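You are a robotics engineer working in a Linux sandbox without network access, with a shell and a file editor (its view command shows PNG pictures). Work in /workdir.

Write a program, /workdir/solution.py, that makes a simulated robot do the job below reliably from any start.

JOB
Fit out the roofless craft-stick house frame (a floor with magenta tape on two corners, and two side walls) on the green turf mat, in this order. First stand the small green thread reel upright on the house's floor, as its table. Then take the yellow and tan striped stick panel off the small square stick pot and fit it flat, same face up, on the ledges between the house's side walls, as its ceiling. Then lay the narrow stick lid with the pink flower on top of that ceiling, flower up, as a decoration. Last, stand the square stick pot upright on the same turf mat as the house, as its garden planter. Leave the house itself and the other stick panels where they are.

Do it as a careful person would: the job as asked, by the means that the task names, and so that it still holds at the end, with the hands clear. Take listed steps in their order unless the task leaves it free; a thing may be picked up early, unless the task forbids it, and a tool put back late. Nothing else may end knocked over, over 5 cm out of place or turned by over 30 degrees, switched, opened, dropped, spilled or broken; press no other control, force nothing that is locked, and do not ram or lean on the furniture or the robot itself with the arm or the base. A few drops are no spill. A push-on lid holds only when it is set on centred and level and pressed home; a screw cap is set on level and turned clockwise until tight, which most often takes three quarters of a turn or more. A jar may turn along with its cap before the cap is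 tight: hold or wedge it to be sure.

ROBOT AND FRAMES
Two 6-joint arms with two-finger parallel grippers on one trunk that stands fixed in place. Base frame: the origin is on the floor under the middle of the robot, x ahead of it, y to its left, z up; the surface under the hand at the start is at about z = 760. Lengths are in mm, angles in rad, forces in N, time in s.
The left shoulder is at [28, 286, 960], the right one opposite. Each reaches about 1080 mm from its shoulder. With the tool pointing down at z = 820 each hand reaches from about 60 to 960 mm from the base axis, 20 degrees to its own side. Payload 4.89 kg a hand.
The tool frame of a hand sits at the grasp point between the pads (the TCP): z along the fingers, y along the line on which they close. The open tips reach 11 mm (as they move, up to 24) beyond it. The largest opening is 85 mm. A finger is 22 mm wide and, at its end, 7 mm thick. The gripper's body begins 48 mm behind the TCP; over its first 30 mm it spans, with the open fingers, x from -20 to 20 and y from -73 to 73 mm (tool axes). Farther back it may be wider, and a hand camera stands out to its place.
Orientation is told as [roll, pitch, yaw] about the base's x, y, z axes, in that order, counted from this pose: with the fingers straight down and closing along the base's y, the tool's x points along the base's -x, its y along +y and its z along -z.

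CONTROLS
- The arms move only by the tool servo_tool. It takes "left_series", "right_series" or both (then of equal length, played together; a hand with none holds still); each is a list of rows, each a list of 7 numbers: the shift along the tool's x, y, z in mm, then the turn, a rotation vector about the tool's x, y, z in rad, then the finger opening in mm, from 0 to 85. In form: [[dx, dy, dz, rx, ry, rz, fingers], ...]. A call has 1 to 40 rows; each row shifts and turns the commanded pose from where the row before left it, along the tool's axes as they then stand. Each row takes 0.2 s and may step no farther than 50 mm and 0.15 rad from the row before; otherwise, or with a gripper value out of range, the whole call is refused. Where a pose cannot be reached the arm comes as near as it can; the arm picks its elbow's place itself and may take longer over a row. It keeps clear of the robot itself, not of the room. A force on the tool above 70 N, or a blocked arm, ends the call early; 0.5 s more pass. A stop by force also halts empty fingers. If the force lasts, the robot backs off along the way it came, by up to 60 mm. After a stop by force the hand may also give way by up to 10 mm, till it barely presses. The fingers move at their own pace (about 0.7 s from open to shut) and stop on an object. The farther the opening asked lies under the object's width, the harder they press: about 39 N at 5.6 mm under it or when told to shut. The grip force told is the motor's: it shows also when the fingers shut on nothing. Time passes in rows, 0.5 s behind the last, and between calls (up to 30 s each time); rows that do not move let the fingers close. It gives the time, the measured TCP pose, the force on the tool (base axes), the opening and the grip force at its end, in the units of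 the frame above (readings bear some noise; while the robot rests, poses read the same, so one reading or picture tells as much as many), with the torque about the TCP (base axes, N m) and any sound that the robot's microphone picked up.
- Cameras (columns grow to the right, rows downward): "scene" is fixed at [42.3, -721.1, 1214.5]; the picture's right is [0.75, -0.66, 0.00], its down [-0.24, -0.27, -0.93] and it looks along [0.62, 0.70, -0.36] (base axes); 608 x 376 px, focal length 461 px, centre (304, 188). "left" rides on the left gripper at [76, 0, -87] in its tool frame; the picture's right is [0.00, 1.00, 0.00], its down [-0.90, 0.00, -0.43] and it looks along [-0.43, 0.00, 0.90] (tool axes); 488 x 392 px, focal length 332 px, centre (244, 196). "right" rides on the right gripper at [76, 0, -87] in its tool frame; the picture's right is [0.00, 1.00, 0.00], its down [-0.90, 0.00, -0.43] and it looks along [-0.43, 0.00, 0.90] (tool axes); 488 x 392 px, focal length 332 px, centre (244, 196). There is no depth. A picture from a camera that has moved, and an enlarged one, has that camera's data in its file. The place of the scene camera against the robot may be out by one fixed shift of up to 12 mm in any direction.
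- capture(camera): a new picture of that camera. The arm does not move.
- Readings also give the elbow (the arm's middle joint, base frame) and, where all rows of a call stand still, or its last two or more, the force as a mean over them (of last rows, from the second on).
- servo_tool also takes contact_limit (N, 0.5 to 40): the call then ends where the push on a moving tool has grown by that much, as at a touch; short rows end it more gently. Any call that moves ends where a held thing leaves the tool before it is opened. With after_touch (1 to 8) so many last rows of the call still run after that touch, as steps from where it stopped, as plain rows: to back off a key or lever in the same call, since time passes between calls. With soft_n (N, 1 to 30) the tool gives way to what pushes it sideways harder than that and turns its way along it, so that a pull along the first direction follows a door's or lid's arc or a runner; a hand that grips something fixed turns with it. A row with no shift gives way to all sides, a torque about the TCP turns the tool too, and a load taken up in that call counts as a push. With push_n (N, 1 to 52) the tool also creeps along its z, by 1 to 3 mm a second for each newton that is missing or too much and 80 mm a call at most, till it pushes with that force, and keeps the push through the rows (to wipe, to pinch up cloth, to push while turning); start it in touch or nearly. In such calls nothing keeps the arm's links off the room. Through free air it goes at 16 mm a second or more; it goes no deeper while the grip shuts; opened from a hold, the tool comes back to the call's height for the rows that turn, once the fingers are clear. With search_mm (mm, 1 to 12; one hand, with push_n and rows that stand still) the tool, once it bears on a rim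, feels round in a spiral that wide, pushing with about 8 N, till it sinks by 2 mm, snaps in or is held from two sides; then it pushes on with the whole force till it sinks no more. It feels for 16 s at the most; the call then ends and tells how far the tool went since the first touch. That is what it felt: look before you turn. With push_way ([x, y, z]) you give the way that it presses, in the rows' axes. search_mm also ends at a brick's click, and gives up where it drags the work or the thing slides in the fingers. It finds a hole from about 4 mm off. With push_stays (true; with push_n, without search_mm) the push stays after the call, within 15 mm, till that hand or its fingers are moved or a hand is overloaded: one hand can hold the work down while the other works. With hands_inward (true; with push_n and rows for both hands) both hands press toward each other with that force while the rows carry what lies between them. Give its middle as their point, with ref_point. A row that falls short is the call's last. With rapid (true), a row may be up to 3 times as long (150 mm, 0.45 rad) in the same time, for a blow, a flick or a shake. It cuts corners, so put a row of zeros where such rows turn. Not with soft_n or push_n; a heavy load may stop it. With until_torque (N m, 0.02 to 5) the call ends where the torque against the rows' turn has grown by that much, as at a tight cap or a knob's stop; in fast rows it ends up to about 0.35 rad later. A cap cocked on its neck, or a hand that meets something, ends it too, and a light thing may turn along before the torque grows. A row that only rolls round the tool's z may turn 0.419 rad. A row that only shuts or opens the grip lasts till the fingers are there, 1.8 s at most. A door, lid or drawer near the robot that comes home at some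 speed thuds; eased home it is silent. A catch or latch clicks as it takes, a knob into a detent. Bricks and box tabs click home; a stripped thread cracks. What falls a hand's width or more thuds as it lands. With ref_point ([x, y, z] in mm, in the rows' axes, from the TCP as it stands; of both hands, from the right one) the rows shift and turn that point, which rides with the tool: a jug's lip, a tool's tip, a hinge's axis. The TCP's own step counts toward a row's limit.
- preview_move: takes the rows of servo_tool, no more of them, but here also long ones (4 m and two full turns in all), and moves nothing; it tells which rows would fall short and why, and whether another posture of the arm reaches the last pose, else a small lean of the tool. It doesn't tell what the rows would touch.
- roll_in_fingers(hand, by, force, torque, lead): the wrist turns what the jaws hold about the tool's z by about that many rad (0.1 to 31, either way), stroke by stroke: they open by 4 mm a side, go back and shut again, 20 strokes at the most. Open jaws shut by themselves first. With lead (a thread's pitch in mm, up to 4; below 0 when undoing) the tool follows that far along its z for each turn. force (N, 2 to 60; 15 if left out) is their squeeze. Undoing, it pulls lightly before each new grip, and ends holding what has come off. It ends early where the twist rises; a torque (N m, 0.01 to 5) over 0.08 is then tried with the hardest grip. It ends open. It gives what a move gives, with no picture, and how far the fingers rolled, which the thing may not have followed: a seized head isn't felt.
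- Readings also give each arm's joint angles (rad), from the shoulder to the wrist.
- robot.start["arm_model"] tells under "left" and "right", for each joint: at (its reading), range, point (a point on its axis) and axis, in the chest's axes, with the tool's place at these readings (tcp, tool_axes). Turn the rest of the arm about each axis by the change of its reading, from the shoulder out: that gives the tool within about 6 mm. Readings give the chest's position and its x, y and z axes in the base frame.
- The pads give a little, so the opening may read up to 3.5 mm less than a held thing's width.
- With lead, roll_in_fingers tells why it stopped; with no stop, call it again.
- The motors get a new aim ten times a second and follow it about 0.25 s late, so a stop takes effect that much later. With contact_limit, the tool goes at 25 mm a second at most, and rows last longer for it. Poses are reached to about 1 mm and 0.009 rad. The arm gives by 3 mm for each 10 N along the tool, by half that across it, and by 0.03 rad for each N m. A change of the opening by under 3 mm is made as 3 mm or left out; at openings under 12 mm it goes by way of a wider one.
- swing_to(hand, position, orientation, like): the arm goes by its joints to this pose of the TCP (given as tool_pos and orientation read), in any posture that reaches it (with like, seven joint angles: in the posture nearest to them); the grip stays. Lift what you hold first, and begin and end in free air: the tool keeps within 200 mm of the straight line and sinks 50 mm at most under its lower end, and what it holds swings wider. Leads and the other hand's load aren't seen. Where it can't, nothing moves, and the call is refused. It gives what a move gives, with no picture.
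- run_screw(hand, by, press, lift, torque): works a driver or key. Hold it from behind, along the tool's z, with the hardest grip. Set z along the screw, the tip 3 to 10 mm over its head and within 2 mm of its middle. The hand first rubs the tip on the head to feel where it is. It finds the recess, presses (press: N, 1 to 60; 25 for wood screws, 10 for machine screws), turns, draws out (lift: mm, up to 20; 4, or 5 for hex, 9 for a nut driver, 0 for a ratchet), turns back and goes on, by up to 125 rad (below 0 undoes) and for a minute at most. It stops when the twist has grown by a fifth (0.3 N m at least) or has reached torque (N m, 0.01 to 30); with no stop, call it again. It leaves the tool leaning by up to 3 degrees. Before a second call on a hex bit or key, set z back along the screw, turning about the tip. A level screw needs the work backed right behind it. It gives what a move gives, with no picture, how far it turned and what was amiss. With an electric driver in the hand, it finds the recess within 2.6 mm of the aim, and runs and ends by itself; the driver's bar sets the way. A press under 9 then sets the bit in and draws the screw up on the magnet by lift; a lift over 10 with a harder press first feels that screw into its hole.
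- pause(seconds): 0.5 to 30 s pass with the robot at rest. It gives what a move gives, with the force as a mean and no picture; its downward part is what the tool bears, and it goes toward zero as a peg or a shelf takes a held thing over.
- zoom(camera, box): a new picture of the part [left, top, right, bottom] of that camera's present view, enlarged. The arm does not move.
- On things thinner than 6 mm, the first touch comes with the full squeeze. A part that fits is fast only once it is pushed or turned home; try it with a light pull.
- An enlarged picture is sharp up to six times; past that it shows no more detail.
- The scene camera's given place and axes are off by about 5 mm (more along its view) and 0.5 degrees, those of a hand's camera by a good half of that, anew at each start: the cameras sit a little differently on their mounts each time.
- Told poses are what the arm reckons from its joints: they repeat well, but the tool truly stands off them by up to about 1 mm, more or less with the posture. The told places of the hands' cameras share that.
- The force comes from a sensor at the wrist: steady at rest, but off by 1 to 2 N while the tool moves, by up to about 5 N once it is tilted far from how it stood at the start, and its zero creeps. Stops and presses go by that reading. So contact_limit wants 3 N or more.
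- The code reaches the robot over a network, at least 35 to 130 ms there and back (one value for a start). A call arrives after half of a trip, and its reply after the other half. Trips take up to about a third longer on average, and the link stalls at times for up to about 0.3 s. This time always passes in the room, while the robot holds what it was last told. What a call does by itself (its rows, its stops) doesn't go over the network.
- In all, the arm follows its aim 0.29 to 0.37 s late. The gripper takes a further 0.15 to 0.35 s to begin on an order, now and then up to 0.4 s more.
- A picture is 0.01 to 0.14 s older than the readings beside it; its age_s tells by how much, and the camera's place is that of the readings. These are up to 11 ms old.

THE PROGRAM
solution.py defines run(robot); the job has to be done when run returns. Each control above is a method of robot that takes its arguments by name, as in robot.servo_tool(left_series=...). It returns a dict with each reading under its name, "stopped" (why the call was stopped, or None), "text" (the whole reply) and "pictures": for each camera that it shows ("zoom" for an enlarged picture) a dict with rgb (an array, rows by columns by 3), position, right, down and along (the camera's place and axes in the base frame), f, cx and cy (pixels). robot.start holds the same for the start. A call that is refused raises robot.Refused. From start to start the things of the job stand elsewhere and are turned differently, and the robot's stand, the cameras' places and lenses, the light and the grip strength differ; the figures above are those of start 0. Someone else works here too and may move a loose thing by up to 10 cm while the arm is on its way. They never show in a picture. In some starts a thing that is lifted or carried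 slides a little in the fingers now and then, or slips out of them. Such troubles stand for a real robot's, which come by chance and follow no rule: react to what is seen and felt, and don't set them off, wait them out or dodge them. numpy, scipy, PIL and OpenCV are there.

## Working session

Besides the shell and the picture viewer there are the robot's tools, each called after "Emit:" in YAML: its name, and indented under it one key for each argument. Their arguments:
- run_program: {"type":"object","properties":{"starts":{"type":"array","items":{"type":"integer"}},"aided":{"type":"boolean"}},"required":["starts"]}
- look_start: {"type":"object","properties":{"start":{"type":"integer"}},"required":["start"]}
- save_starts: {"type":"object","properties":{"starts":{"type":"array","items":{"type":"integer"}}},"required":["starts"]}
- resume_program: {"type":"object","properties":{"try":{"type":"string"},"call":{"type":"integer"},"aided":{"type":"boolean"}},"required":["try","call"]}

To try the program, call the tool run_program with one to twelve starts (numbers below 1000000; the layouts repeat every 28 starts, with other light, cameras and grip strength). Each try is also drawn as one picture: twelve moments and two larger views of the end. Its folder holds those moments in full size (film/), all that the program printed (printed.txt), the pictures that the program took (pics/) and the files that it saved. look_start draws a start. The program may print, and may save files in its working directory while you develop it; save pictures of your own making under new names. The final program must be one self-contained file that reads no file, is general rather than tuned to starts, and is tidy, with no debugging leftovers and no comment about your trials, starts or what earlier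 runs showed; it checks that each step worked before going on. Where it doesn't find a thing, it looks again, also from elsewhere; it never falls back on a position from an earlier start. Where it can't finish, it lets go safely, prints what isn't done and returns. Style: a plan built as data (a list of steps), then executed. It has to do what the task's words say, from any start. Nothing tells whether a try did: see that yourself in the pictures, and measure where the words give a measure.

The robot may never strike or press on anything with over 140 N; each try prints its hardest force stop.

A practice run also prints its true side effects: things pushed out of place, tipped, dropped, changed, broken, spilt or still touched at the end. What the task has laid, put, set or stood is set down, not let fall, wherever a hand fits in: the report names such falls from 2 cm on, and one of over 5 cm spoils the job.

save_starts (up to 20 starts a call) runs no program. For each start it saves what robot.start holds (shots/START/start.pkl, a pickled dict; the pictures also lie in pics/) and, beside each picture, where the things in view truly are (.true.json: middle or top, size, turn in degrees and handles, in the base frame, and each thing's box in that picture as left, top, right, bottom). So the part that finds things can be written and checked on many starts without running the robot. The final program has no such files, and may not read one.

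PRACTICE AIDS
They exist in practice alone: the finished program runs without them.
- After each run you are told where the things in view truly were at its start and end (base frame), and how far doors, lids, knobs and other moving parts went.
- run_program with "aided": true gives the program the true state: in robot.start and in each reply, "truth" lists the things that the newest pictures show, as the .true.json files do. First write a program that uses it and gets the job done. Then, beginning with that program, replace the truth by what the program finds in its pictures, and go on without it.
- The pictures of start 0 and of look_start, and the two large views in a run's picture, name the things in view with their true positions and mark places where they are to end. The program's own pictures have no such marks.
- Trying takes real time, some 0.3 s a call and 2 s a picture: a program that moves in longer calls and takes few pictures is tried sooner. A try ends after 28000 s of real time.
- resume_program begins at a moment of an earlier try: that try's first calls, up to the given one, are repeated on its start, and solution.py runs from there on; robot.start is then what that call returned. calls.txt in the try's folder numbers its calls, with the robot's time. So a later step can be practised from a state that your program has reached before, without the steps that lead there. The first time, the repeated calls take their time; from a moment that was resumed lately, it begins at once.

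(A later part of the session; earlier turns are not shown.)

```bash
cd /workdir && cat src/20_vision.py src/25_things.py
```

```text
# ---------------------------------------------------------------- pictures

LIGHT, WOOD, PALE, GREEN, THREAD, PINK, MAGENTA, TURF, PAPER = range(9)


def ramp(value, low, high):
    return np.clip((value - low) / (high - low), 0, 1)


class View:
    """A picture with its camera's pose, split into maps that tell how much each pixel has of a colour."""

    def __init__(self, picture, camera, white, hiding=()):
        self.camera, self.f = camera, picture["f"]
        self.centre = np.array([picture["cx"], picture["cy"]]) - 0.5
        smooth = cv2.GaussianBlur(picture["rgb"].astype(np.float32), (0, 0), 0.7) / white
        light = smooth.mean(axis=2)
        r, g, b = smooth.transpose(2, 0, 1) / (3 * light + 0.1)
        self.maps = np.array([
            ramp(light, 0.1, 1.0),
            ramp(r - b, 0.05, 0.14) * ramp(r - g, -0.05, -0.01) * ramp(g - b, 0.02, 0.06),
            ramp(b / (g + 1e-3), 0.42, 0.7),
            ramp(g - r, 0.04, 0.2) * ramp(b - r, -0.05, 0.0),
            ramp(g - r, 0.03, 0.13),
            ramp(r + b - 2 * g, 0.04, 0.18),
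            ramp(r + b - 2 * g, -0.03, 0.6),
            ramp(g - r, -0.01, 0.03) * ramp(light, 0.65, 0.5) * ramp(g - b, 0.0, 0.03),
            ramp(np.maximum(abs(r - g), abs(b - g)), 0.09, 0.05) * ramp(light, 0.2, 0.3),
        ], np.float32)
        hidden = np.zeros(light.shape, np.uint8)
        for solid in hiding:
            cv2.fillConvexPoly(hidden, cv2.convexHull(self.project(solid).round().astype(np.int32)), 1)
        self.maps[:, hidden > 0] = np.nan

    def project(self, points):
        local = self.camera.inverse()(points)
        return self.centre + self.f * local[..., :2] / np.maximum(local[..., 2:], 1.0)

    def on_level(self, pixels, z):
        """Where the rays through these pixels meet the height z."""
        flat = (np.asarray(pixels, float) - self.centre) / self.f
        rays = np.concatenate([flat, np.ones_like(flat[..., :1])], axis=-1) @ self.camera.R.T
        return self.camera.p + rays * (z - self.camera.p[2]) / np.minimum(rays[..., 2:], -1e-3)

    def pixel_size(self, point):
        return self.camera.inverse()(point)[2] / self.f

    def sample(self, colour, pixels):
        """How much of `colour` these pixels have; NaN where they are out of sight."""
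        u, v = np.moveaxis(pixels, -1, 0)
        return ndimage.map_coordinates(self.maps, [np.broadcast_to(colour, u.shape), v, u], order=1, cval=np.nan)

    def patches(self, colour, threshold=0.5):
        """The centre and radius, in pixels, of the largest circle in each patch of this colour."""
        mask = cv2.morphologyEx((self.maps[colour] > threshold).astype(np.uint8), cv2.MORPH_CLOSE, np.ones((3, 3)))
        labels, count = ndimage.label(ndimage.binary_fill_holes(mask))
        depth = cv2.distanceTransform(np.pad(labels > 0, 1).astype(np.uint8), cv2.DIST_L2, 5)[1:-1, 1:-1]
        peaks = ndimage.maximum_position(depth, labels, range(1, count + 1)) if count else []
        return [(np.array(peak[::-1], float), depth[peak]) for peak in peaks]


class Edges:
    """Points on a thing's edges, each with the colour that ends there and the directions outward and along."""

    def __init__(self, rows):
        self.rows = np.array(rows, float)
        self.colour = self.rows[:, 0]
        self.points, self.outward, self.along = self.rows[:, 1:4], self.rows[:, 4:7], self.rows[:, 7:]

    def __add__(self, other):
        return Edges(np.r_[self.rows, other.rows])

    def seen(self, view, pose):
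        """The points' pixels, and for each the step in pixels that leads 1 mm out across the edge."""
        pixels = view.project(pose(self.points))
        normal = (view.project(pose(self.points + self.along)) - pixels)[:, ::-1] * [1, -1]
        side = np.sign((normal * (view.project(pose(self.points + self.outward)) - pixels)).sum(axis=1))
        return pixels, normal * (side / (np.linalg.norm(normal, axis=1) * view.pixel_size(pose.p) + 1e-9))[:, None]


def joined(parts):
    return sum(parts[1:], parts[0])


def edge(colour, start, end, outward, spacing=4.0):
    start, span = np.array(start, float), np.subtract(end, start)
    length = np.linalg.norm(span)
    count = max(1, round(length / spacing))
    return Edges([[colour, *(start + span * (k + 0.5) / count), *outward, *(span / length)] for k in range(count)])


def rim(colour, corners, z, spacing=4.0):
    """Level edges from corner to corner, with the colour on their left."""
    sides = []
    for (x0, y0), (x1, y1) in zip(corners, corners[1:]):
        outward = np.array([y1 - y0, x0 - x1, 0]) / math.hypot(x1 - x0, y1 - y0)
        sides.append(edge(colour, (x0, y0, z), (x1, y1, z), outward, spacing))
    return joined(sides)


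def circle(x, y, radius, count=24, start=0.0, span=2 * math.pi):
    return [(x + radius * math.cos(a), y + radius * math.sin(a)) for a in start + np.linspace(0, span, count + 1)]


def block(xs, ys, zs):
    return np.array([(x, y, z) for x in xs for y in ys for z in zs], float)


def agreement(view, edges, pose, gap=2.0, shifts=np.zeros(3)):
    """From 0 to 1, how well the picture shows these edges at `pose`, for each of the `shifts`."""
    pixels, step = view.project(pose(edges.points) + shifts[..., None, :]), gap * edges.seen(view, pose)[1]
    fall = view.sample(edges.colour, pixels - step) - view.sample(edges.colour, pixels + step)
    return np.nansum(fall, axis=-1) / np.maximum(np.isfinite(fall).sum(axis=-1), 0.6 * len(edges.rows))


def refine(view, edges, pose, free=(0, 1, 5), reaches=(4, 3, 2, 2)):
    """Move `pose` till its edges lie on the picture's. `free` picks from its shifts (0-2) and turns (3-5)."""
    def nudged(values):
        change = np.zeros(6)
        change[list(free)] = values
        return pose @ Pose(change[:3], turn(change[3:] / 50))

    for reach in reaches:
        pixels, step = edges.seen(view, pose)
        offsets = np.linspace(-reach, reach, 21)
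        fall = np.maximum(-np.diff(view.sample(edges.colour, pixels + offsets[:, None, None] * step), axis=0), 0)
        fall = np.where(np.isfinite(fall).all(axis=0), fall, 0)
        found = (offsets[1:] - reach / 20) @ fall ** 3 / ((fall ** 3).sum(axis=0) + 1e-12)
        weight = np.minimum(fall.sum(axis=0) / 0.5, 1)

        def misfit(values):
            moved = ((view.project(nudged(values)(edges.points)) - pixels) * step).sum(axis=1)
            return np.r_[weight * (moved * view.pixel_size(pose.p) ** 2 - found), 0.05 * values]

        pose = nudged(optimize.least_squares(misfit, np.zeros(len(free)), loss="cauchy", f_scale=reach / 4).x)
    return pose


def grid(*axes):
    return np.stack(np.meshgrid(*axes, indexing="ij"), axis=-1).reshape(-1, len(axes))


def finger_edges(opening):
    """The outline of the dark finger pads against something lighter, in the tool's frame."""
    tip, parts = tip_reach(opening), []
    for side in (-1, 1):
        y = side * opening / 2
        parts += [edge(LIGHT, (-6, y, tip), (6, y, tip), (0, 0, -1), 1.5),
                  edge(LIGHT, (-11, y, tip - 7), (-11, y, tip - 25), (1, 0, 0), 2),
                  edge(LIGHT, (9.8, y + side, tip - 1.2), (9.8, y + 5 * side, tip - 1.2), (-1, 0, -1), 0.7)]
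    return joined(parts)


def finger_solids(opening):
    """What the gripper hides from its own camera, in the tool's frame."""
    half, tip = opening / 2, tip_reach(opening)
    for side in (-1, 1):
        yield block((-12, 12), (side * (half - 1), side * (half + 9)), (tip + 1, tip - 38))
        yield np.r_[block((-14, 14), (side * half, side * (half + 14)), (tip - 14,)),
                    block((-14, 14), (side * half, side * (half + 28)), (tip - 40,)),
                    block((-20, 20), (side * half, side * 75), (-60,))]


def mount_from_fingers(view, opening):
    """How clearly the fingers show in a view given in the tool's frame, and where the camera then really sits."""
    edges, steps = finger_edges(opening), np.arange(-9, 9.1, 1.0)
    shifts = grid(steps, steps, 1.5 * steps[::2]) @ view.camera.R.T
    tool = Pose(shifts[agreement(view, edges, Pose(), 1.5, shifts).argmax()])
    tool = refine(view, edges, tool, (0, 1, 2, 5), (2, 1.5, 1.5, 1.5))
    return agreement(view, edges, tool), tool.inverse() @ view.camera


# ---------------------------------------------------------------- the things of the job

TABLE_Z = 760.0
FLOOR_OVER_MAT = 20.0
CEILING_OVER_FLOOR = 75.0
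PANEL_ON_POT = 49.0


def prism(corners, bottom, top):
    return np.array([(x, y, z) for x, y in corners for z in (bottom, top)], float)


def silhouette(colour, solid):
    """For a convex solid, a function that gives the edges of its outline in a view."""
    def edges(view, pose):
        corners = solid[cv2.convexHull(view.project(pose(solid)).astype(np.float32), returnPoints=False)[:, 0]]
        eye = pose.inverse()(view.camera.p)
        sides = []
        for start, end in zip(corners, np.roll(corners, -1, axis=0)):
            normal = np.cross(end - start, start - eye)
            normal *= np.sign(normal @ (start - solid.mean(axis=0))) / np.linalg.norm(normal)
            sides.append(edge(colour, start, end, normal))
        return joined(sides)
    return edges


# A thing's frame has its origin on the face that it rests on; the panel's lies on its top face.
# `key` is the middle of its largest patch of `colour`, and `radii` the sizes which that patch may have.
Thing = namedtuple("Thing", "name colour key radii yaws edges solid")
Match = namedtuple("Match", "likeness thing pose")

REEL_SOLID = prism(circle(0, 0, 16)[1:], 0, 20)
REEL_EDGES = rim(GREEN, circle(0, 0, 16), 20) + rim(GREEN, circle(0, 0, 6.2, 12)[::-1], 20)
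REEL = Thing("reel", GREEN, (0, 0, 16), (9.5, 26), [0], lambda view, pose: REEL_EDGES, REEL_SOLID)

PANEL_STRIPES = joined([edge(PALE, (-50, y, 0), (50, y, 0), (0, side, 0), 6)
                        for y, side in ((35, 1), (15, -1), (-15, 1), (-25, -1))])
PANEL_EDGES = joined([PANEL_STRIPES]
                     + [edge(WOOD, (56.3 * s, -55, 0), (56.3 * s, 55, 0), (s, 0, 0), 10) for s in (-1, 1)]
                     + [edge(WOOD, (-50, 55 * s, 0), (50, 55 * s, 0), (0, s, 0), 6) for s in (-1, 1)])
PANEL = Thing("panel", WOOD, (0, 0, 0), (33, 88), np.radians(range(0, 360, 5)), lambda view, pose: PANEL_EDGES,
              block((-57, 57), (-55, 55), (-4, 0)))
PANEL_IN_HOUSE = PANEL._replace(edges=lambda view, pose: PANEL_STRIPES)

LID_MARKS = joined([rim(PINK, circle(29.5 + 14.7 * math.cos(a), 7.8 + 14.7 * math.sin(a), 6.7, 4, a - 1.3, 2.6), 20)
                    for a in np.radians(range(-20, 340, 72))]
                   + [edge(PINK, (-44 + 2 * s, -17, 3), (-42.2 + 2 * s, 16, 3), (s, 0, 0)) for s in (-1, 1)])
LID_EDGES = LID_MARKS + rim(WOOD, [(5, 19.4), (-22, 17.5)], 2) + rim(WOOD, [(-38, -20), (30, -23.6)], 2)
LID = Thing("lid", PINK, (29.5, 7.8, 20), (9.5, 26), np.radians(range(0, 360, 5)), lambda view, pose: LID_EDGES,
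            np.r_[block((-51, 49), (-24, 20), (0,)), prism(circle(29.5, 7.8, 21, 8), 18, 26)])
LID_ON_WOOD = LID._replace(edges=lambda view, pose: LID_MARKS)

POT_RIM = np.array([(29.3, 37.6), (-28.7, 30.6), (-29.3, -37.6), (28.7, -30.6)])
POT_SOLID = np.r_[prism(POT_RIM, 33, 43.5), prism(0.96 * POT_RIM, 0, 1)]
POT = Thing("pot", WOOD, (0, 0, 30), (18, 50), np.radians(range(-90, 90, 6)), silhouette(WOOD, POT_SOLID), POT_SOLID)


def tumbled(name, colour, solid, radii):
    """A thing as it may lie after a fall, known by its outline alone."""
    yaws = np.radians(range(-90, 90, 6))
    return Thing(name, colour, solid.mean(axis=0), radii, yaws, silhouette(colour, solid), solid)


TIPPED_REEL = tumbled("tipped reel", THREAD, prism(circle(16, 0, 15)[1:], -10, 10)[:, ::-1], (6.5, 18))
TIPPED_POT = tumbled("tipped pot", WOOD, block((-21, 21), (-32, 32), (0, 61)), (15, 42))
UPTURNED_POT = tumbled("upturned pot", WOOD, POT_SOLID * [1, -1, -1] + 43.5 * UP, (18, 50))

# It rests aslant on its flower, which peeps out under the high side.
UPTURNED_LID_SOLID = np.array([(-49, 18, 1), (-49, -14.5, 14), (48, -21, 27), (48, 23, 10)])
UPTURNED_LID = Thing("upturned lid", PINK, (31, -23, 8), (3, 18), LID.yaws, silhouette(WOOD, UPTURNED_LID_SOLID),
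                     UPTURNED_LID_SOLID)

# The house's frame lies in the middle of its floor, x leading in from the side with the tapes.
HOUSE_FRONT = joined([edge(MAGENTA, (-55.5, 43.7 * s, 0), (-51, 43.7 * s, 0), (0, -s, 0), 0.5) for s in (-1, 1)]
                     + [edge(MAGENTA, (-49.8, 45 * s, 0), (-49.8, 51 * s, 0), (1, 0, 0), 2) for s in (-1, 1)]
                     + [edge(LIGHT, (-56.6, -40, 0), (-56.6, 40, 0), (-1, 0, 0))])
HOUSE_EDGES = HOUSE_FRONT + edge(WOOD, (56.7, -45, 0), (56.7, 45, 0), (1, 0, 0))
HOUSE_SOLIDS = [block((-60, 65), (-56, 56), (0,)),                                              # floor
                block((-60, 65), (-64, -56), (136,)), block((-60, 65), (56, 64), (136,)),       # walls
                block((-160, 120), (-200, 170), (-FLOOR_OVER_MAT - 8,))]                        # the stand of the mat
TAPE = (-53.0, 49.5)

NEAR_SHIFTS = grid(np.arange(-10, 10.1, 2.5), np.arange(-10, 10.1, 2.5), [0])


def likeness(view, thing, pose):
    return agreement(view, thing.edges(view, pose), pose)


def clearest(view, thing, poses, least=0.5):
    """The one of these poses at which the picture shows the thing best, or None if it shows at none."""
    best = max(filter(None, poses), key=lambda pose: likeness(view, thing, pose), default=None)
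    return best if best and likeness(view, thing, best) > least else None


def settled(view, thing, guesses):
    """The thing's pose fitted to the picture, starting close to the best of these guesses."""
    scores = np.array([agreement(view, thing.edges(view, pose), pose, 2.5, NEAR_SHIFTS) for pose in guesses])
    guess, shift = np.unravel_index(scores.argmax(), scores.shape)
    pose = guesses[guess] + NEAR_SHIFTS[shift]
    return refine(view, thing.edges(view, pose), pose, (0, 1, 5) if len(thing.yaws) > 1 else (0, 1))


def matches(view, things, level, near=(0, 0, 0), within=math.inf, least=0.5):
    """Where the picture shows any of these things resting at this level."""
    for thing in things:
        for centre, radius in view.patches(thing.colour):
            key = view.on_level(centre, level + thing.key[2])
            size = radius * view.pixel_size(key)
            if thing.radii[0] < size < thing.radii[1] and math.dist(key[:2], near[:2]) < within:
                pose = settled(view, thing, [Pose(key, yawed(a)).moved(*-np.array(thing.key)) for a in thing.yaws])
                match = Match(likeness(view, thing, pose), thing, pose)
                if match.likeness > least:
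                    yield match


def best_first(found):
    return sorted(found, key=lambda match: -match.likeness)


def sight(view, thing, expected, within, least=0.5):
    """The pose of a thing that ought to be at `expected`, or None if the picture doesn't show it thereabouts."""
    elsewhere = [match.pose for match in matches(view, [thing], expected.p[2], expected.p, within)]
    return clearest(view, thing, [settled(view, thing, [expected]), *elsewhere], least)


def spot_house(view):
    """The house's pose, from the pair of magenta patches that has its floor's edges about it; else None."""
    patches = [centre for centre, radius in view.patches(MAGENTA, 0.3) if radius < 0.025 * view.f]
    best_score, best = 0.3, None
    for pair in itertools.combinations(patches, 2):
        eye = view.camera.p
        rays = view.on_level(np.array(pair), eye[2] - 1) - eye
        right, left = sorted(eye + rays * 2 * TAPE[1] / np.linalg.norm(rays[0] - rays[1]), key=lambda p: p[1])
        pose = Pose((left + right) / 2, yawed(math.atan2(right[0] - left[0], left[1] - right[1]))).moved(x=-TAPE[0])
        if TABLE_Z < pose.p[2] < TABLE_Z + 200 and abs(pose.yaw) < rad(45):
            pose = refine(view, HOUSE_EDGES, pose, (0, 1, 2, 5), (6, 4, 3, 2.5))
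            score = agreement(view, HOUSE_EDGES, pose)
            if score > best_score:
                best_score, best = score, pose
    return best
```

```bash
cd /workdir && cat src/30_hand.py
```

```text
# ---------------------------------------------------------------- arms

WRIST_UNDER = (0.3, 0.4, 0.0, 1.5, 2.5, 1.57, 0.0)      # the posture with the longest reach
WRIST_OVER = (0.3, 0.4, 0.0, 1.5, -0.2, -1.57, 0.0)     # keeps the wrist off the table under a flat tool
CAMERA_MOUNT = Pose([76, 0, -87], squared_up(np.array([[0, -0.902, -0.431], [1, 0, 0], [0, -0.431, 0.902]])))
SAFE_Z = 960.0
PARKING = np.array([500.0, 540.0, 1080.0])


def hand_hull(opening):
    """Points on the gripper, its camera and the wrist, in the tool's frame."""
    half = opening / 2
    return np.r_[block((-11, 11), np.kron([-1, 1], half + np.array([0, 8])), tip_reach(opening) - np.arange(0, 31, 10)),
                 block((-14, 14), np.kron([-1, 1], half + np.array([0, 14, 28])), (-20, -35)),
                 block((-20, 20), np.linspace(-1, 1, 9) * (45 + 0.66 * half), (-48, -63, -78)),
                 block((-40, 40), range(-40, 41, 20), (-100, -130, -160, -200)),
                 block((60, 95), (-25, 0, 25), (-75, -105))]


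def camera_pose(target, distance, heading, dip, roll):
    """The tool pose from which the hand's camera looks at `target` along that heading and dip."""
    camera = pointing(heading, dip, roll) @ yawed(math.pi / 2)
    return Pose(np.asarray(target) - distance * camera[:, 2], camera) @ CAMERA_MOUNT.inverse()


class Kinematics:
    """The arm model that the robot tells at the start."""

    JOINTS = [0, 1, 3, 4, 5, 6]

    def __init__(self, start, name):
        model = start["arm_model"][name]
        chest = Pose(start["chest position"], squared_up(np.array(start["chest axes"]).T))
        self.zero = np.array(model["at"])
        self.limits = np.array(model["range"])
        self.limits[3, 0] = 0.3
        self.points = chest(model["point"])
        self.axes = np.array(model["axis"]) @ chest.R.T
        self.tool = chest @ Pose(model["tcp"], squared_up(np.array(model["tool_axes"]).T))

    def forward(self, q):
        """The tool's pose, and a point and the axis of each joint."""
        frame, points, axes = Pose(), [], []
        for j in self.JOINTS:
            points.append(frame(self.points[j]))
            axes.append(frame.R @ self.axes[j])
            spin = cv2.Rodrigues(self.axes[j] * (q[j] - self.zero[j]))[0]
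            frame = frame @ Pose(self.points[j] - spin @ self.points[j], spin)
        return frame @ self.tool, np.array(points), np.array(axes)

    def solve(self, goal, seed, free_roll=False, spare=0.04):
        """Joint angles near `seed` that reach `goal` and stay `spare` inside their limits, or None."""
        q = np.array(seed, float)
        for _ in range(40):
            tool, points, axes = self.forward(q)
            miss = np.r_[(goal.p - tool.p) / 300, turn_vector(goal.R @ tool.R.T)]
            if np.abs(miss).max() < 1e-3:
                break
            jacobian = np.r_[np.cross(axes, tool.p - points).T / 300, axes.T]
            step = np.linalg.solve(jacobian.T @ jacobian + 1e-3 * np.eye(6), jacobian.T @ miss)
            q[self.JOINTS] += step * min(1.0, 0.4 / np.abs(step).max())
            q[3] = max(q[3], 0.1)
        else:
            return None
        if free_roll:
            q[6] = wrap(q[6])
        inside = (q > self.limits[:, 0] + spare) & (q < self.limits[:, 1] - spare)
        same_wrist = q[5] * np.sign(seed[5]) > 0.2 + spare
        outer = np.r_[points[3:], [tool.p]][:, :2]
        off_trunk = np.linalg.norm(outer, axis=1).min() > 220 + 200 * spare
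        off_mount = (np.linalg.norm(outer - points[0, :2], axis=1) - [180, 180, 250, 180]).min() > 200 * spare
        off_table = points[:, 2].min() > TABLE_Z + 60
        return q if inside[self.JOINTS].all() and same_wrist and off_trunk and off_mount and off_table else None

    def line(self, start, q, goal, stride=40.0, spare=0.04):
        """Poses on a straight line to `goal`, yawing whichever way round the wrist allows, and the last angles."""
        twist = Rotation.from_matrix(goal.R @ start.R.T).as_quat()
        short_way = wrap(2 * math.atan2(twist[2], twist[3]))
        for yaw in (short_way, short_way - math.copysign(2 * math.pi, short_way)):
            rest = turn_vector(start.R.T @ yawed(-yaw) @ goal.R)
            count = math.ceil(max(np.linalg.norm(goal.p - start.p) / stride,
                                  (abs(yaw) + np.linalg.norm(rest)) / 0.13, 1))
            poses, angles = [], q
            for t in np.arange(1, count + 1) / count:
                poses.append(Pose(start.p + t * (goal.p - start.p), yawed(t * yaw) @ start.R @ turn(t * rest)))
                angles = self.solve(poses[-1], angles, spare=spare)
                if angles is None:
                    break
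            else:
                return poses, angles
        return None, None

    def can_follow(self, poses, posture):
        """Joint angles at the first of these poses if straight lines through them all can be run, else None."""
        first = q = self.solve(poses[0], posture, free_roll=True, spare=0.1)
        for start, goal in zip(poses, poses[1:]):
            if q is not None:
                q = self.line(start, q, goal, stride=80.0, spare=0.1)[1]
        return None if q is None else first


class Hand:
    """One arm with its gripper and camera."""

    def __init__(self, robot, name):
        self.robot, self.name = robot, name
        self.side = 1 if name == "left" else -1
        self.arm = Kinematics(robot.start, name)
        self.reading = robot.start
        self.aim = self.pose
        self.opening = 85.0
        self.white = None
        self.mount, self.mount_clarity = CAMERA_MOUNT, 0.3

    @property
    def pose(self):
        angles = self.reading[self.name + "_orientation"]
        return Pose(self.reading[self.name + "_tool_pos"], Rotation.from_euler("xyz", angles).as_matrix() @ TOOL_DOWN)

    @property
    def joints(self):
        return np.array(self.reading[self.name + "_joint angles"])

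    @property
    def width(self):
        return self.reading[self.name + "_width"]

    def _play(self, poses, openings, **options):
        """Send the tool through these poses. Tells why it stopped early, or None."""
        rows, last = [], self.aim
        for pose, opening in zip(poses, openings):
            step = last.inverse() @ pose
            rows.append([float(v) for v in (*step.p, *turn_vector(step.R), opening)])
            last = pose
        for first in range(0, len(rows), 40):
            self.reading = self.robot.servo_tool(**{self.name + "_series": rows[first:first + 40]}, **options)
            if self.reading["stopped"]:
                self.aim = self.pose
                return self.reading["stopped"]
        self.aim = last
        return None

    def _confirm(self, goal, stopped):
        miss = goal.inverse() @ self.pose
        if stopped or np.linalg.norm(miss.p) > 6 or np.linalg.norm(turn_vector(miss.R)) > 0.05:
            self.aim = self.pose
            raise Trouble(f"the {self.name} hand did not get where it was sent ({stopped or 'it fell short'})")
        self.aim = goal @ Pose(0.25 * miss.p, turn(0.25 * turn_vector(miss.R)))

    def move(self, goal, opening=None, stride=40.0, **options):
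        """Go straight to `goal`, `stride` mm a row."""
        poses, _ = self.arm.line(self.aim, self.joints, goal, stride)
        if poses is None:
            raise Trouble(f"the {self.name} arm has no straight way to its next pose")
        if opening is not None:
            self.opening = opening
        self._confirm(goal, self._play(poses, [self.opening] * len(poses), **options))

    def lower(self, depth):
        """Sink by `depth` at most, till something is touched. Tells whether it was."""
        count = math.ceil(depth / 1.5)
        start = self.aim
        poses = [start + UP * (-depth * k / count) for k in range(1, count + 1)]
        stopped = self._play(poses, [self.opening] * count, contact_limit=3)
        self.aim = Pose(self.aim.p, start.R)
        return stopped is not None

    def fingers(self, *openings, press=0):
        """Step the fingers through these openings, bearing down with `press` N. Tells whether all were run."""
        options = {"push_n": press, "push_way": (self.aim.R.T @ -UP).tolist()} if press else {}
        self.opening = openings[-1]
        stopped = self._play([self.aim] * len(openings), openings, **options)
        if press:
            self.aim = Pose(self.pose.p, self.aim.R)
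        return not stopped

    def wait(self, seconds):
        self.reading = self.robot.pause(seconds=seconds)

    def swing(self, goal, joints):
        angles = Rotation.from_matrix(goal.R @ TOOL_DOWN).as_euler("xyz")
        self.reading = self.robot.swing_to(hand=self.name, position=goal.p.tolist(), orientation=angles.tolist(),
                                           like=[float(v) for v in joints])
        self._confirm(goal, self.reading["stopped"])

    def cross(self, goal, joints):
        """Go through free air to `goal`: straight if the wrist allows, once unwound; else draw back and swing."""
        unwind = joints[6] - self.joints[6]
        if abs(unwind) > 2.5:
            way_round = np.sign(self.arm.axes[6] @ self.arm.tool.R[:, 2])
            poses = [self.aim @ Pose(R=yawed(way_round * angle)) for angle in np.linspace(0, unwind, 17)[1:]]
            self._confirm(poses[-1], self._play(poses, [self.opening] * len(poses)))
        if self.arm.line(self.aim, self.joints, goal)[0] is None:
            with suppress(Trouble):
                self.move(self.aim + (PARKING * [1, self.side, 1] - self.aim.p) / 2)
        if self.arm.line(self.aim, self.joints, goal)[0] is None:
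            self.swing(goal, joints)
        self.move(goal)

    def travel(self, goal, joints):
        """Go up, across and down to `goal` in the posture of `joints`. The posture is changed out at the side."""
        if self.aim.p[2] < SAFE_Z - 5:
            self.move(self.aim + UP * (SAFE_Z - self.aim.p[2]))
        if self.joints[5] * joints[5] < 0:
            self.park()
            self.swing(*self.parking(joints))
        if goal.p[2] < SAFE_Z:
            self.cross(goal + UP * (SAFE_Z - goal.p[2]), joints)
            self.move(goal)
        else:
            self.cross(goal, joints)

    def parking(self, joints):
        """A pose out of the way in the posture of `joints`, and its joint angles."""
        posture, axes = (WRIST_UNDER, pointing(0, rad(80), 0)) if joints[5] > 0 else (WRIST_OVER, pointing(0, rad(35)))
        pose = Pose(PARKING * [1, self.side, 1], axes)
        return pose, self.arm.solve(pose, posture, free_roll=True)

    def park(self):
        pose, joints = self.parking(self.joints)
        if np.linalg.norm(pose.p - self.aim.p) > 5:
            self.travel(pose, joints)

    def face(self, target, distance, heading, dip, rolls, postures=(WRIST_UNDER, WRIST_OVER)):
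        """Bring the camera to look at `target`, with the roll and posture that are nearest. Tells whether it can."""
        goals = [camera_pose(target, distance, heading, dip, roll) for roll in rolls]
        ways = [(goal, self.arm.solve(goal, posture, free_roll=True, spare=0.1))
                for goal in goals for posture in postures]
        ways = [(goal, joints) for goal, joints in ways if joints is not None]
        if ways:
            self.travel(*min(ways, key=lambda way: abs(way[1] - self.joints).sum()))
        return bool(ways)

    def _view(self, picture):
        return View(picture, self.pose @ self.mount, self.white, map(self.pose, finger_solids(self.width)))

    def view(self):
        return self._view(self.robot.capture(camera=self.name)["pictures"][self.name])

    def close_up(self, target, half):
        """An enlarged view of what lies within `half` mm of `target`."""
        lens = self.robot.start["pictures"][self.name]
        size = np.array(lens["rgb"].shape[1::-1])
        local = (self.pose @ self.mount).inverse()(target)
        reach = size * min(half * lens["f"] / local[2] / size[1], 0.5)
        centre = np.clip([lens["cx"], lens["cy"]] + lens["f"] * local[:2] / local[2], reach, size - reach)
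        box = [int(v) for v in (*(centre - reach), *(centre + reach))]
        return self._view(self.robot.zoom(camera=self.name, box=box)["pictures"]["zoom"])

    def overview(self, y):
        """A view straight down on the table. The white paper gives the colour balance, the fingers the mount."""
        if not self.face([520, y, TABLE_Z], 460, 0, math.pi / 2, [0], [WRIST_UNDER]):
            raise Trouble(f"the {self.name} hand cannot get over the table")
        picture = self.robot.capture(camera=self.name)["pictures"][self.name]
        if self.white is None:
            pixels = picture["rgb"].reshape(-1, 3).astype(float)
            self.white = np.median(pixels[pixels.sum(axis=1) > np.median(pixels.sum(axis=1))], axis=0)
        clarity, mount = mount_from_fingers(View(picture, CAMERA_MOUNT, self.white), self.width)
        if clarity > self.mount_clarity:
            self.mount, self.mount_clarity = mount, clarity
        return self._view(picture)
```

```bash
cd /workdir && cat src/40_steps.py
```

```text
# ---------------------------------------------------------------- the work

OVERVIEWS = {"right": (-150, -300), "left": (210, 60)}      # where across the table each hand looks down
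HOUSE_LOOKOUTS = ((30, 50), (130, 45), (-70, 45))           # y and dip for a first look beyond the table
INSPECTIONS = ((260, 0, 65), (260, -20, 58), (300, 0, 80), (280, 15, 58))   # distance, heading and dip
ROLLS = np.radians([0, 90, 180, 270])
LOOK_FROM = 90.0                # how high over its way in the hand halts for a look
BACK_OFF = 60.0                 # how far the opened fingers draw back along themselves
WAY_OUT = (-50, 0, 50)          # where the hand goes from there, along the house's axes
TOUCHING = 130.0                # the crowding at which the hand would meet something
PITCH_HEADING = rad(-65)        # across the right arm, so that its wrist can pitch the tool from flat to flat
TABLE_CELLS = grid(np.arange(100, 900, 4.0), np.arange(-600, 600, 4.0), [TABLE_Z]).reshape(200, 300, 3)

# One way to do an errand: `turn` is the thing's symmetry that the grip is taken with.
Way = namedtuple("Way", "hand turn grip joints")
Load = namedtuple("Load", "hand errand trail")


def apart(thing, pose, other):
    """How far the thing's corners lie from each other in these two poses."""
    return np.linalg.norm(pose(thing.solid) - other(thing.solid), axis=1).max()


def intrusion(points, pose, solid, margin=8.0):
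    """How deep these points lie in or under the box about this solid."""
    local = pose.inverse()(points)
    return max(0.0, np.c_[solid.max(axis=0) - local, (local - solid.min(axis=0))[:, :2]].min(axis=1).max() + margin)


class Job:
    """What has been seen so far, and the actions that the plan is made of."""

    def __init__(self, robot):
        self.hands = {name: Hand(robot, name) for name in OVERVIEWS}
        self.left, self.right = self.hands["left"], self.hands["right"]
        self.house = None
        self.clutter = None
        self.places = {}        # by name: things that are at rest, with their poses
        self.goals = {}         # by name: where things that have been brought to the house ought to be
        self.load = None
        self.choice = None      # the way of taking a thing that was chosen last
        self.failed = []        # the choices that ended in trouble

    def make_room(self, hand):
        (self.right if hand is self.left else self.left).park()

    # ---- looking

    def scan_table(self):
        """Views of the whole table. Notes which parts of it are bare."""
        views = [hand.overview(y) for hand in self.hands.values() for y in OVERVIEWS[hand.name]]
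        paper = np.array([view.sample(PAPER, view.project(TABLE_CELLS)) for view in views])
        bare = (np.nansum(paper, axis=0) + 0.05) / (np.isfinite(paper).sum(axis=0) + 0.1)
        self.clutter = ndimage.gaussian_filter(1 - bare, 2)
        return views

    def survey(self, errands):
        views = self.scan_table()
        for errand in errands:
            found = best_first(match for view in views for match in matches(view, [errand.thing], errand.level))
            if found:
                self.places[errand.thing.name] = errand.thing, found[0].pose

    def find_house(self):
        """Find the house from afar, then measure it from in front."""
        self.make_room(self.left)
        for y, dip in HOUSE_LOOKOUTS:
            if not self.left.face([880, y, TABLE_Z + 100], 420, rad(-10), rad(dip), [0]):
                continue
            rough = spot_house(self.left.view())
            if rough and self.left.face(rough([-20, 0, 30]), 280, rough.yaw, rad(50), [math.pi], [WRIST_OVER]):
                self.house = spot_house(self.left.close_up(rough([-20, 0, 30]), 95))
                if self.house:
                    return
        raise Trouble("the house is not to be seen")

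    def mat_view(self, y):
        self.make_room(self.left)
        if not self.left.face(self.house([-110, y, -FLOOR_OVER_MAT]), 330, rad(-10), rad(62), [0]):
            raise Trouble("the mat is out of reach")
        return self.left.view()

    def candidates(self, shapes, level):
        """What looks like any of these shapes at their usual level, on the mat or on the house's floor."""
        self.left.park()
        views = self.scan_table() + [self.mat_view(0)]
        floor = self.house.p[2]
        for height, front, back, half_width in ((level, -900, -150, 700), (floor - FLOOR_OVER_MAT, -175, -55, 200),
                                                (floor, -55, 55, 55)):
            middle = self.house([(front + back) / 2, 0, 0])
            for view in views:
                for match in matches(view, shapes, height, middle, half_width + 40, least=0.4):
                    x, y, _ = self.house.inverse()(match.pose.p)
                    if front < x < back and abs(y) < half_width:
                        yield match

    def search(self, errand):
        """Look for the thing all over, then closely at the likeliest places. Gives how it lies, and its pose."""
        shapes = [errand.thing] + [steps[0].thing for steps in errand.rescues]
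        places = [match.pose.p for match in best_first(self.candidates(shapes, errand.level))]
        places = [p for k, p in enumerate(places) if all(math.dist(p, better) > 30 for better in places[:k])]
        for place in places[:4]:
            eye = self.left if place[1] > 0 else self.right
            self.make_room(eye)
            if any(eye.face(place, 240, 0, rad(dip), ROLLS, [WRIST_UNDER]) for dip in (80, 70, 60)):
                found = best_first(matches(eye.close_up(place + 20 * UP, 85), shapes, place[2], place, 70))
                if found:
                    return found[0].thing, found[0].pose
        raise Trouble(f"the {errand.thing.name} is not to be seen")

    def in_place(self, errand, eye):
        """Whether the thing is seen where it ought to be, from any of a few sides."""
        self.make_room(eye)
        goal = self.goals[errand.thing.name]
        for distance, heading, dip in INSPECTIONS:
            if eye.face(goal.p, distance, self.house.yaw + eye.side * rad(heading), rad(dip), ROLLS):
                pose = sight(eye.close_up(goal.p, 90), errand.placed, goal, 80)
                if pose and (abs(self.house.R.T @ (pose.p - goal.p))[:2] < errand.tolerance).all():
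                    self.places[errand.thing.name] = errand.thing, pose
                    return True
        return False

    # ---- goals, in the house's frame

    def floor_spot(self):
        """A little toward the front, so that the gripper's body stays outside the walls."""
        return Pose([-21, 0, 0])

    def ledges(self):
        """Post the right hand above the house to watch the panel go in, and measure the house from there."""
        self.make_room(self.right)
        doorway = self.house([-55, 0, 60])
        if not any(self.right.face(doorway, 290, self.house.yaw, rad(dip), [math.pi / 2], [WRIST_UNDER])
                   for dip in (75, 68, 60)):
            raise Trouble("the right hand cannot get above the house")
        view = self.right.close_up(self.house.p, 75)
        house = refine(view, HOUSE_EDGES, self.house, reaches=(6, 4, 3, 2.5))
        if agreement(view, HOUSE_EDGES, house) < 0.3:
            self.find_house()
            raise Trouble("the house was not where it had been")
        self.house = house
        return self.ceiling_spot()

    def ceiling_spot(self):
        return Pose([0, 0, CEILING_OVER_FLOOR])

    def turf_spot(self):
        """The place with the most free turf about it, in front of the house and rather off its doorway."""
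        view = self.mat_view(60)
        cells = grid(np.arange(-200, 0, 2.0), np.arange(-200, 200, 2.0), [-FLOOR_OVER_MAT])
        turf = view.sample(TURF, view.project(self.house(cells))) > 0.5
        room = 2 * ndimage.distance_transform_edt(np.pad(turf.reshape(100, 200), 1))[1:-1, 1:-1].ravel()
        best = (room - 0.05 * abs(cells[:, 1] - 100)).argmax()
        if room[best] < 40:
            raise Trouble("no free turf is to be seen in front of the house")
        return Pose(cells[best])

    def bare_spot(self):
        """A place on the table with room for the hand to either side, where a thing can be pitched over."""
        middle = Pose([520, -40, TABLE_Z], yawed(PITCH_HEADING))
        hands = [Pose(20 * UP, pointing(0, rad(dip)))(hand_hull(70)) for dip in (45, 90, 135)]
        needed = middle(np.concatenate([*hands, grid(range(-50, 51, 10), range(-50, 51, 10), [0])]))
        best = min(grid(range(-80, 81, 20), range(-160, 141, 20), [0]),
                   key=lambda shift: self.crowding(needed + shift) + np.linalg.norm(shift) / 50)
        return self.house.inverse() @ (middle + best)

    # ---- carrying

    def crowding(self, points):
        """How much these points lie among other things."""
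        cells = (points - TABLE_CELLS[0, 0])[:, :2].T / 4
        clutter = ndimage.map_coordinates(self.clutter, cells, order=1) @ ramp(points[:, 2] - TABLE_Z, 90, 10)
        solids = [(pose, thing.solid) for thing, pose in self.places.values()]
        solids += [(self.house, solid) for solid in HOUSE_SOLIDS]
        return clutter + 15 * sum(intrusion(points, *solid) for solid in solids)

    def route(self, errand, frame, take, put):
        """The tool's poses up to the front of the goal: in steps, so that the thing is never far above a surface."""
        lifted = take + frame.R @ errand.lift
        stops = errand.stops if frame.p[2] < errand.level + 10 else errand.stops[-1:]
        stops = [put + self.house.R @ stop for stop in stops]
        rise = stops[0].p[2] - lifted.p[2]
        return [lifted, lifted + UP * rise if rise > 0 else stops[0] + UP * -rise, *stops]

    def choose(self, errand, pose, goal):
        """The least crowded and least twisted way to take the thing with which the arm also gets to the goal."""
        ways = []
        options = itertools.product(enumerate(errand.hands), enumerate(errand.grips), errand.turns)
        for (i, name), (k, grip), angle in options:
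            hand, frame, choice = self.hands[name], pose @ Pose(R=yawed(angle)), (errand.thing.name, name, k, angle)
            take = frame @ grip.take
            twist = abs(wrap(math.atan2(take.R[1, 2], take.R[0, 2]) + 0.3 * hand.side))
            crowding = self.crowding(take(hand_hull(errand.opening)))
            cost = crowding + 2 * twist + 20 * i + 2 * k + 10 * self.failed.count(choice)
            if crowding < TOUCHING:
                ways.append((cost, choice, Way(hand, Pose(R=yawed(angle)), grip, None)))
        for _, self.choice, way in sorted(ways):
            frame = pose @ way.turn
            take, put = frame @ way.grip.take, goal @ way.grip.hold
            before, after = take + frame.R @ errand.standoff, put.moved(z=-BACK_OFF)
            poses = [before + UP * max(SAFE_Z - before.p[2], LOOK_FROM), before, take,
                     *self.route(errand, frame, take, put), put, after, after + self.house.R @ WAY_OUT]
            joints = way.hand.arm.can_follow(poses, errand.posture)
            if joints is not None:
                return way._replace(joints=joints)
        raise Trouble(f"no arm can take the {errand.thing.name} where it lies and bring it to its place")

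    def approach(self, errand, pose, goal):
        """Bring the open fingers about the thing, looking on the way and following it if it is moved."""
        for _ in range(5):
            way = self.choose(errand, pose, goal)
            if not errand.watched:
                self.make_room(way.hand)
            for stage, standoff in enumerate((errand.standoff + LOOK_FROM * UP, errand.standoff, 0 * UP)):
                frame = pose @ way.turn
                station = frame @ way.grip.take + frame.R @ standoff
                if stage == 0:
                    way.hand.travel(station, way.joints)
                elif stage == 1:
                    way.hand.move(station, errand.opening, stride=20)
                else:
                    way.hand.move(station, stride=5, contact_limit=10)
                view = way.hand.view()
                seen = sight(view, errand.thing, pose, 160, least=0.3)
                if not seen and stage == 0:
                    raise Trouble(f"the {errand.thing.name} is no longer where it was seen")
                moved = not seen or apart(errand.thing, seen, pose) > (20, 2 * errand.slack, errand.slack)[stage]
                pose = clearest(view, errand.thing, [seen], 0.5 if moved else 0.6) or pose
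                if moved:
                    break
            else:
                return way, frame
            if stage == 2:
                way.hand.move(station + frame.R @ errand.standoff, stride=12)
        raise Trouble(f"the {errand.thing.name} does not stay in one place")

    def grasp(self, errand, hand):
        if errand.press:
            hand.lower(12)
        shut = any(hand.fingers(*[w for w in errand.closing if w <= max(hand.width, 0)], press=errand.press)
                   for _ in range(3))
        if not (shut and errand.width[0] < hand.width < errand.width[1]):
            hand.fingers(errand.opening, errand.opening)
            raise Trouble(f"the fingers did not close on the {errand.thing.name} as they should")
        self.load = Load(hand, errand, [])

    def carry(self, goal, stride=20.0):
        hand, errand, trail = self.load
        trail.append(hand.aim)
        hand.move(goal, stride=stride)
        if hand.width < 0.8 * errand.width[0]:
            raise Trouble(f"the {errand.thing.name} has slipped in the fingers")

    def watch(self, thing, way, hold):
        """The tool's pose in the frame of the held thing, as the right hand's camera sees it."""
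        expected = way.hand.pose @ hold.inverse() @ way.turn.inverse()
        pose = sight(self.right.close_up(expected.p, 75), thing, expected.level(), 40, least=0.4)
        if not pose or apart(thing, pose, expected) > 30:
            raise Trouble(f"the {thing.name} is not seen where the hand should hold it")
        return (pose @ way.turn).inverse() @ way.hand.pose

    def set_down(self, errand, way, goal):
        """Bring the held thing in over its goal and lower it till it rests; a watched one till it rests true."""
        hand, hold = way.hand, way.grip.hold
        self.goals[errand.thing.name] = goal @ way.turn.inverse()
        if errand.watched:
            hold = self.watch(errand.thing, way, hold)
            self.carry(goal @ hold + self.house.R @ errand.stops[-1], 15)
        self.carry(goal @ hold + UP * errand.hover, 15)
        for _ in range(3):
            if errand.watched:
                across = self.watch(errand.placed, way, hold)       # between the walls only the stripes stand out
                hold = Pose([hold.p[0], *across.p[1:]], across.R)
                self.carry(goal @ hold + UP * 7, 5)
            if not hand.lower(hand.aim.p[2] - (goal @ hold).p[2] + 10):
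                raise Trouble(f"the {errand.thing.name} came down on nothing")
            if not errand.watched:
                break
            resting = hand.pose @ self.watch(errand.placed, way, hold).inverse()
            if abs(goal.inverse()(resting.p)[1]) < 1.2:
                break
            self.carry(hand.aim + UP * 7, 5)
        else:
            raise Trouble(f"the {errand.thing.name} does not settle between the walls")
        self.release(min(hand.width + 11, 85))
        hand.move(hand.aim + self.house.R @ WAY_OUT, 85)

    def release(self, opening):
        hand, self.load = self.load.hand, None
        hand.fingers(opening, opening)
        hand.move(hand.aim.moved(z=-BACK_OFF), stride=12)

    def bring(self, errand, pose):
        """Take the thing from where it is seen and set it down at the errand's goal. Gives the hand that did it."""
        goal = errand.goal(self)
        goal = self.house @ goal
        way, frame = self.approach(errand, pose, goal)
        self.grasp(errand, way.hand)
        for stop in self.route(errand, frame, way.hand.aim, goal @ way.grip.hold):
            self.carry(stop)
        self.set_down(errand, way, goal)
        return way.hand

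    def locate(self, errand):
        """Where the thing lies the right way up. One that has tumbled is turned back first."""
        if errand.thing.name in self.places:
            return self.places.pop(errand.thing.name)[1]
        for _ in range(4):
            thing, pose = self.search(errand)
            if thing is errand.thing:
                return pose
            for step in next(steps for steps in errand.rescues if steps[0].thing is thing):
                self.bring(step, pose)
                pose = self.goals[step.thing.name]
        raise Trouble(f"the {errand.thing.name} does not come to lie the right way up")

    def deliver(self, errand):
        """Take a thing to its place, and see that it is there."""
        thing, eye = errand.thing, self.right if errand.watched else self.hands[errand.hands[0]]
        if thing.name in self.goals and self.in_place(errand, eye):
            return
        hand = self.bring(errand, self.locate(errand))
        if not self.in_place(errand, eye if errand.watched else hand):
            raise Trouble(f"the {thing.name} is not seen in its place")

    def stand_down(self):
        """Put back what is held, by the way it came, and get both hands clear."""
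        if self.load:
            hand, errand, trail = self.load
            hand.wait(1)
            if hand.width > 0.8:
                with suppress(Trouble):
                    for pose in trail[:0:-1]:
                        hand.move(pose, stride=20)
                hand.lower(min(hand.aim.p[2] - (trail[0].p[2] if trail else TABLE_Z) + 3, 250))
                self.release(errand.opening)
            self.load = None
        for hand in sorted(self.hands.values(), key=lambda hand: hand.aim.p[2]):
            with suppress(Trouble):
                if hand.aim.p[2] < SAFE_Z:
                    hand.move(hand.aim.moved(z=-BACK_OFF), stride=12)
            hand.opening = 85.0
            hand.park()


# ---------------------------------------------------------------- the plan

# The tool's pose in the thing's frame as the fingers close, and once they hold it.
Grip = namedtuple("Grip", "take hold")

Errand = namedtuple("Errand", [
    "thing", "placed",      # how it looks on the table, and at its goal
    "level",                # the height of its frame where it waits
    "hands", "posture",     # who may take it, best first, and with which wrist
    "grips", "turns",       # how it may be taken, best first, and its symmetries
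    "standoff", "lift",     # in its frame: where the fingers come from, and where they go first with it
    "slack",                # how far it may be from where the fingers are aimed
    "opening", "closing",   # the fingers' opening on the way in, and the openings they shut by
    "press",                # N with which the tips bear on the table while they shut
    "width",                # the openings that mean a good hold
    "goal",                 # gives its place in the house's frame
    "stops", "hover",       # from its place, along the house's axes: where it passes, and how high it comes in
    "watched",              # whether the other hand's camera guides it in
    "tolerance",            # how far along and across the house it may end from its goal
    "rescues",              # for each way in which it may tumble, the errands that turn it back up
], defaults=(False, None, ()))


def tips_at(point, axes, opening, beyond):
    """The tool pose whose finger tips, at this opening, reach `beyond` past the point."""
    return Pose(point, axes).moved(z=beyond - tip_reach(opening))


def reel_grip():
    """From the side with a flat tool, which fits in at the house's front."""
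    pose = tips_at([0, 0, 15.5], pointing(0, rad(27)), 32, 8)
    return Grip(pose, pose)


def panel_grip():
    """By its faces at the overhanging edge; the lower finger tips it up till it lies along the tool."""
    return Grip(tips_at([-39, 0, 14.8], pointing(0, rad(12), math.pi / 2), 2, 0),
                Pose([-66, 0, -1], pointing(0, 0, math.pi / 2)))


def lid_grip(dip, roll):
    """By its long edges at the end away from the flower, with the tips' lower corners on the table."""
    pose = tips_at([-36, 0, 0], pointing(0, rad(dip), rad(roll)), 52, 0).moved(x=11 if roll else -11)
    return Grip(pose + 5 * UP, pose)


def pot_grip():
    """From above across either pair of its sides, clear of the bow at its near corner."""
    pose = tips_at([6, 0, 26], pointing(0, rad(70), 0), 62, 5)
    return Grip(pose, pose)


def fetch(thing, point, opening, width, headings=(0, 180, 90, 270)):
    """The errand that brings a tumbled thing to a bare spot, taken from above with the tips at this point of it."""
    tops = [tips_at(point, pointing(rad(heading), dip), width[1], 0) + 11 * math.cos(dip) * UP
            for dip in np.radians([85, 65]) for heading in headings]
    return Errand(
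        thing, thing, TABLE_Z, ("right", "left"), WRIST_UNDER, [Grip(top, top) for top in tops], (0,),
        standoff=np.array([0, 0, 45]), lift=(0, 0, 25), slack=6,
        opening=opening, closing=(*range(opening, width[0], -4), 0, 0), press=0, width=width,
        goal=Job.bare_spot, stops=[(0, 0, 62)], hover=12)


def pitch_over(thing, point, opening, width, dips):
    """Two errands: fetch the thing, then take it from one side and set it down from the other, a quarter turned."""
    first = fetch(thing, point, opening, width)
    take = tips_at(point, pointing(0, rad(dips[0])), width[1], 0).moved(x=11)
    axes = pointing(math.pi, rad(dips[1]), 0)
    pitched = take.inverse()(thing.solid) @ axes.T
    hold = Pose([*-pitched.mean(axis=0)[:2], -pitched[:, 2].min()], axes)
    return [first, first._replace(hands=("right",), grips=[Grip(take, hold)], stops=[(0, 0, 35)], hover=18)]


def roll_lid_over():
    """The shutting fingers roll an upturned lid up on its edge; it is set down leaning toward its bare side."""
    errand = fetch(UPTURNED_LID, (-30, 2, 3), 58, (1, 44), headings=(0, 180))
    sways = [Pose(36 * abs(math.sin(angle)) * UP, turn([angle, 0, 0])) for angle in np.radians([0, 20, -20])]
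    leans = [Pose(R=yawed(angle) @ turn([rad(-40), 0, 0])) for angle in (math.pi, 0)]
    grips = [Grip(sway @ grip.take, lean @ grip.hold) for sway in sways for grip in errand.grips for lean in leans]
    return [errand._replace(grips=grips, press=4, hover=22)]


TIPPED_POT_RESCUE = pitch_over(TIPPED_POT, (0, 0, 24), 85, (38, 78), dips=(48, 48))
UPTURNED_POT_RESCUE = pitch_over(UPTURNED_POT, (0, 0, 12), 85, (51, 78), dips=(48, 48)) + TIPPED_POT_RESCUE[1:]
TIPPED_REEL_RESCUE = pitch_over(TIPPED_REEL, (0, 0, 4), 55, (17, 35), dips=(48, 52))

LID_GRIPS = [lid_grip(*how) for how in ((75, 180), (70, 180), (65, 180), (75, 0), (65, 0), (60, 180), (55, 180))]

STAND_REEL = Errand(
    REEL, REEL, TABLE_Z, ("left", "right"), WRIST_OVER, [reel_grip()], np.radians(range(-120, 121, 10)),
    standoff=np.array([-40, 0, 40]), lift=(-18, 0, 19), slack=5,
    opening=60, closing=(44, 36, 0, 0), press=0, width=(28, 35),
    goal=Job.floor_spot, stops=[(-250, 0, -32), (-220, 0, 26)], hover=14,
    tolerance=(20, 30), rescues=[TIPPED_REEL_RESCUE])
FIT_PANEL = Errand(
    PANEL, PANEL_IN_HOUSE, TABLE_Z + PANEL_ON_POT, ("left",), WRIST_OVER, [panel_grip()], (0, math.pi),
    standoff=np.array([-35, 0, 0]), lift=(0, 0, 30), slack=12,
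    opening=54, closing=(46, 38, 30, 22, 14, 0), press=0, width=(1, 6),
    goal=Job.ledges, stops=[(-135, 0, 15)], hover=15,
    tolerance=(15, 4), watched=True)
LAY_LID = Errand(
    LID, LID_ON_WOOD, TABLE_Z, ("right", "left"), WRIST_UNDER, LID_GRIPS, (0,),
    standoff=np.array([0, 0, 22]), lift=(0, 0, 25), slack=5,
    opening=52, closing=(49, 46, 43, 40, 37, 0, 0, 0), press=4, width=(38, 44),
    goal=Job.ceiling_spot, stops=[(-250, 0, -107), (-250, 0, -68), (-130, 0, -68), (-130, 0, 30)], hover=22,
    tolerance=(42, 40), rescues=[roll_lid_over()])
STAND_POT = Errand(
    POT, POT, TABLE_Z, ("left", "right"), WRIST_UNDER, [pot_grip()], np.radians([7, -90, 90, 187]),
    standoff=np.array([0, 0, 55]), lift=(0, 0, 25), slack=7,
    opening=85, closing=(78, 70, 62, 0, 0), press=0, width=(51, 76),
    goal=Job.turf_spot, stops=[(-125, 0, -52), (-125, 0, 20), (-20, 0, 20)], hover=18,
    tolerance=(16, 25), rescues=[TIPPED_POT_RESCUE, UPTURNED_POT_RESCUE])

PLAN = [
    ("look over the table", Job.survey, [STAND_REEL, FIT_PANEL, LAY_LID]),
    ("find the house", Job.find_house),
    ("stand the reel on the house's floor", Job.deliver, STAND_REEL),
    ("fit the panel on the ledges", Job.deliver, FIT_PANEL),
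    ("lay the lid on the ceiling", Job.deliver, LAY_LID),
    ("stand the pot on the turf mat", Job.deliver, STAND_POT),
]
ATTEMPTS = 8


def run(robot):
    job = Job(robot)
    for index, (says, action, *details) in enumerate(PLAN):
        for _ in range(ATTEMPTS):
            try:
                action(job, *details)
                break
            except (Trouble, robot.Refused) as trouble:
                print(f"Could not {says}: {trouble}")
                job.failed.append(job.choice)
                with suppress(Trouble, robot.Refused):
                    job.stand_down()
        else:
            print("Not done: " + "; ".join(step[0] for step in PLAN[index:]))
            return
    with suppress(Trouble, robot.Refused):
        job.stand_down()
    print("All four things are in their places.")
```

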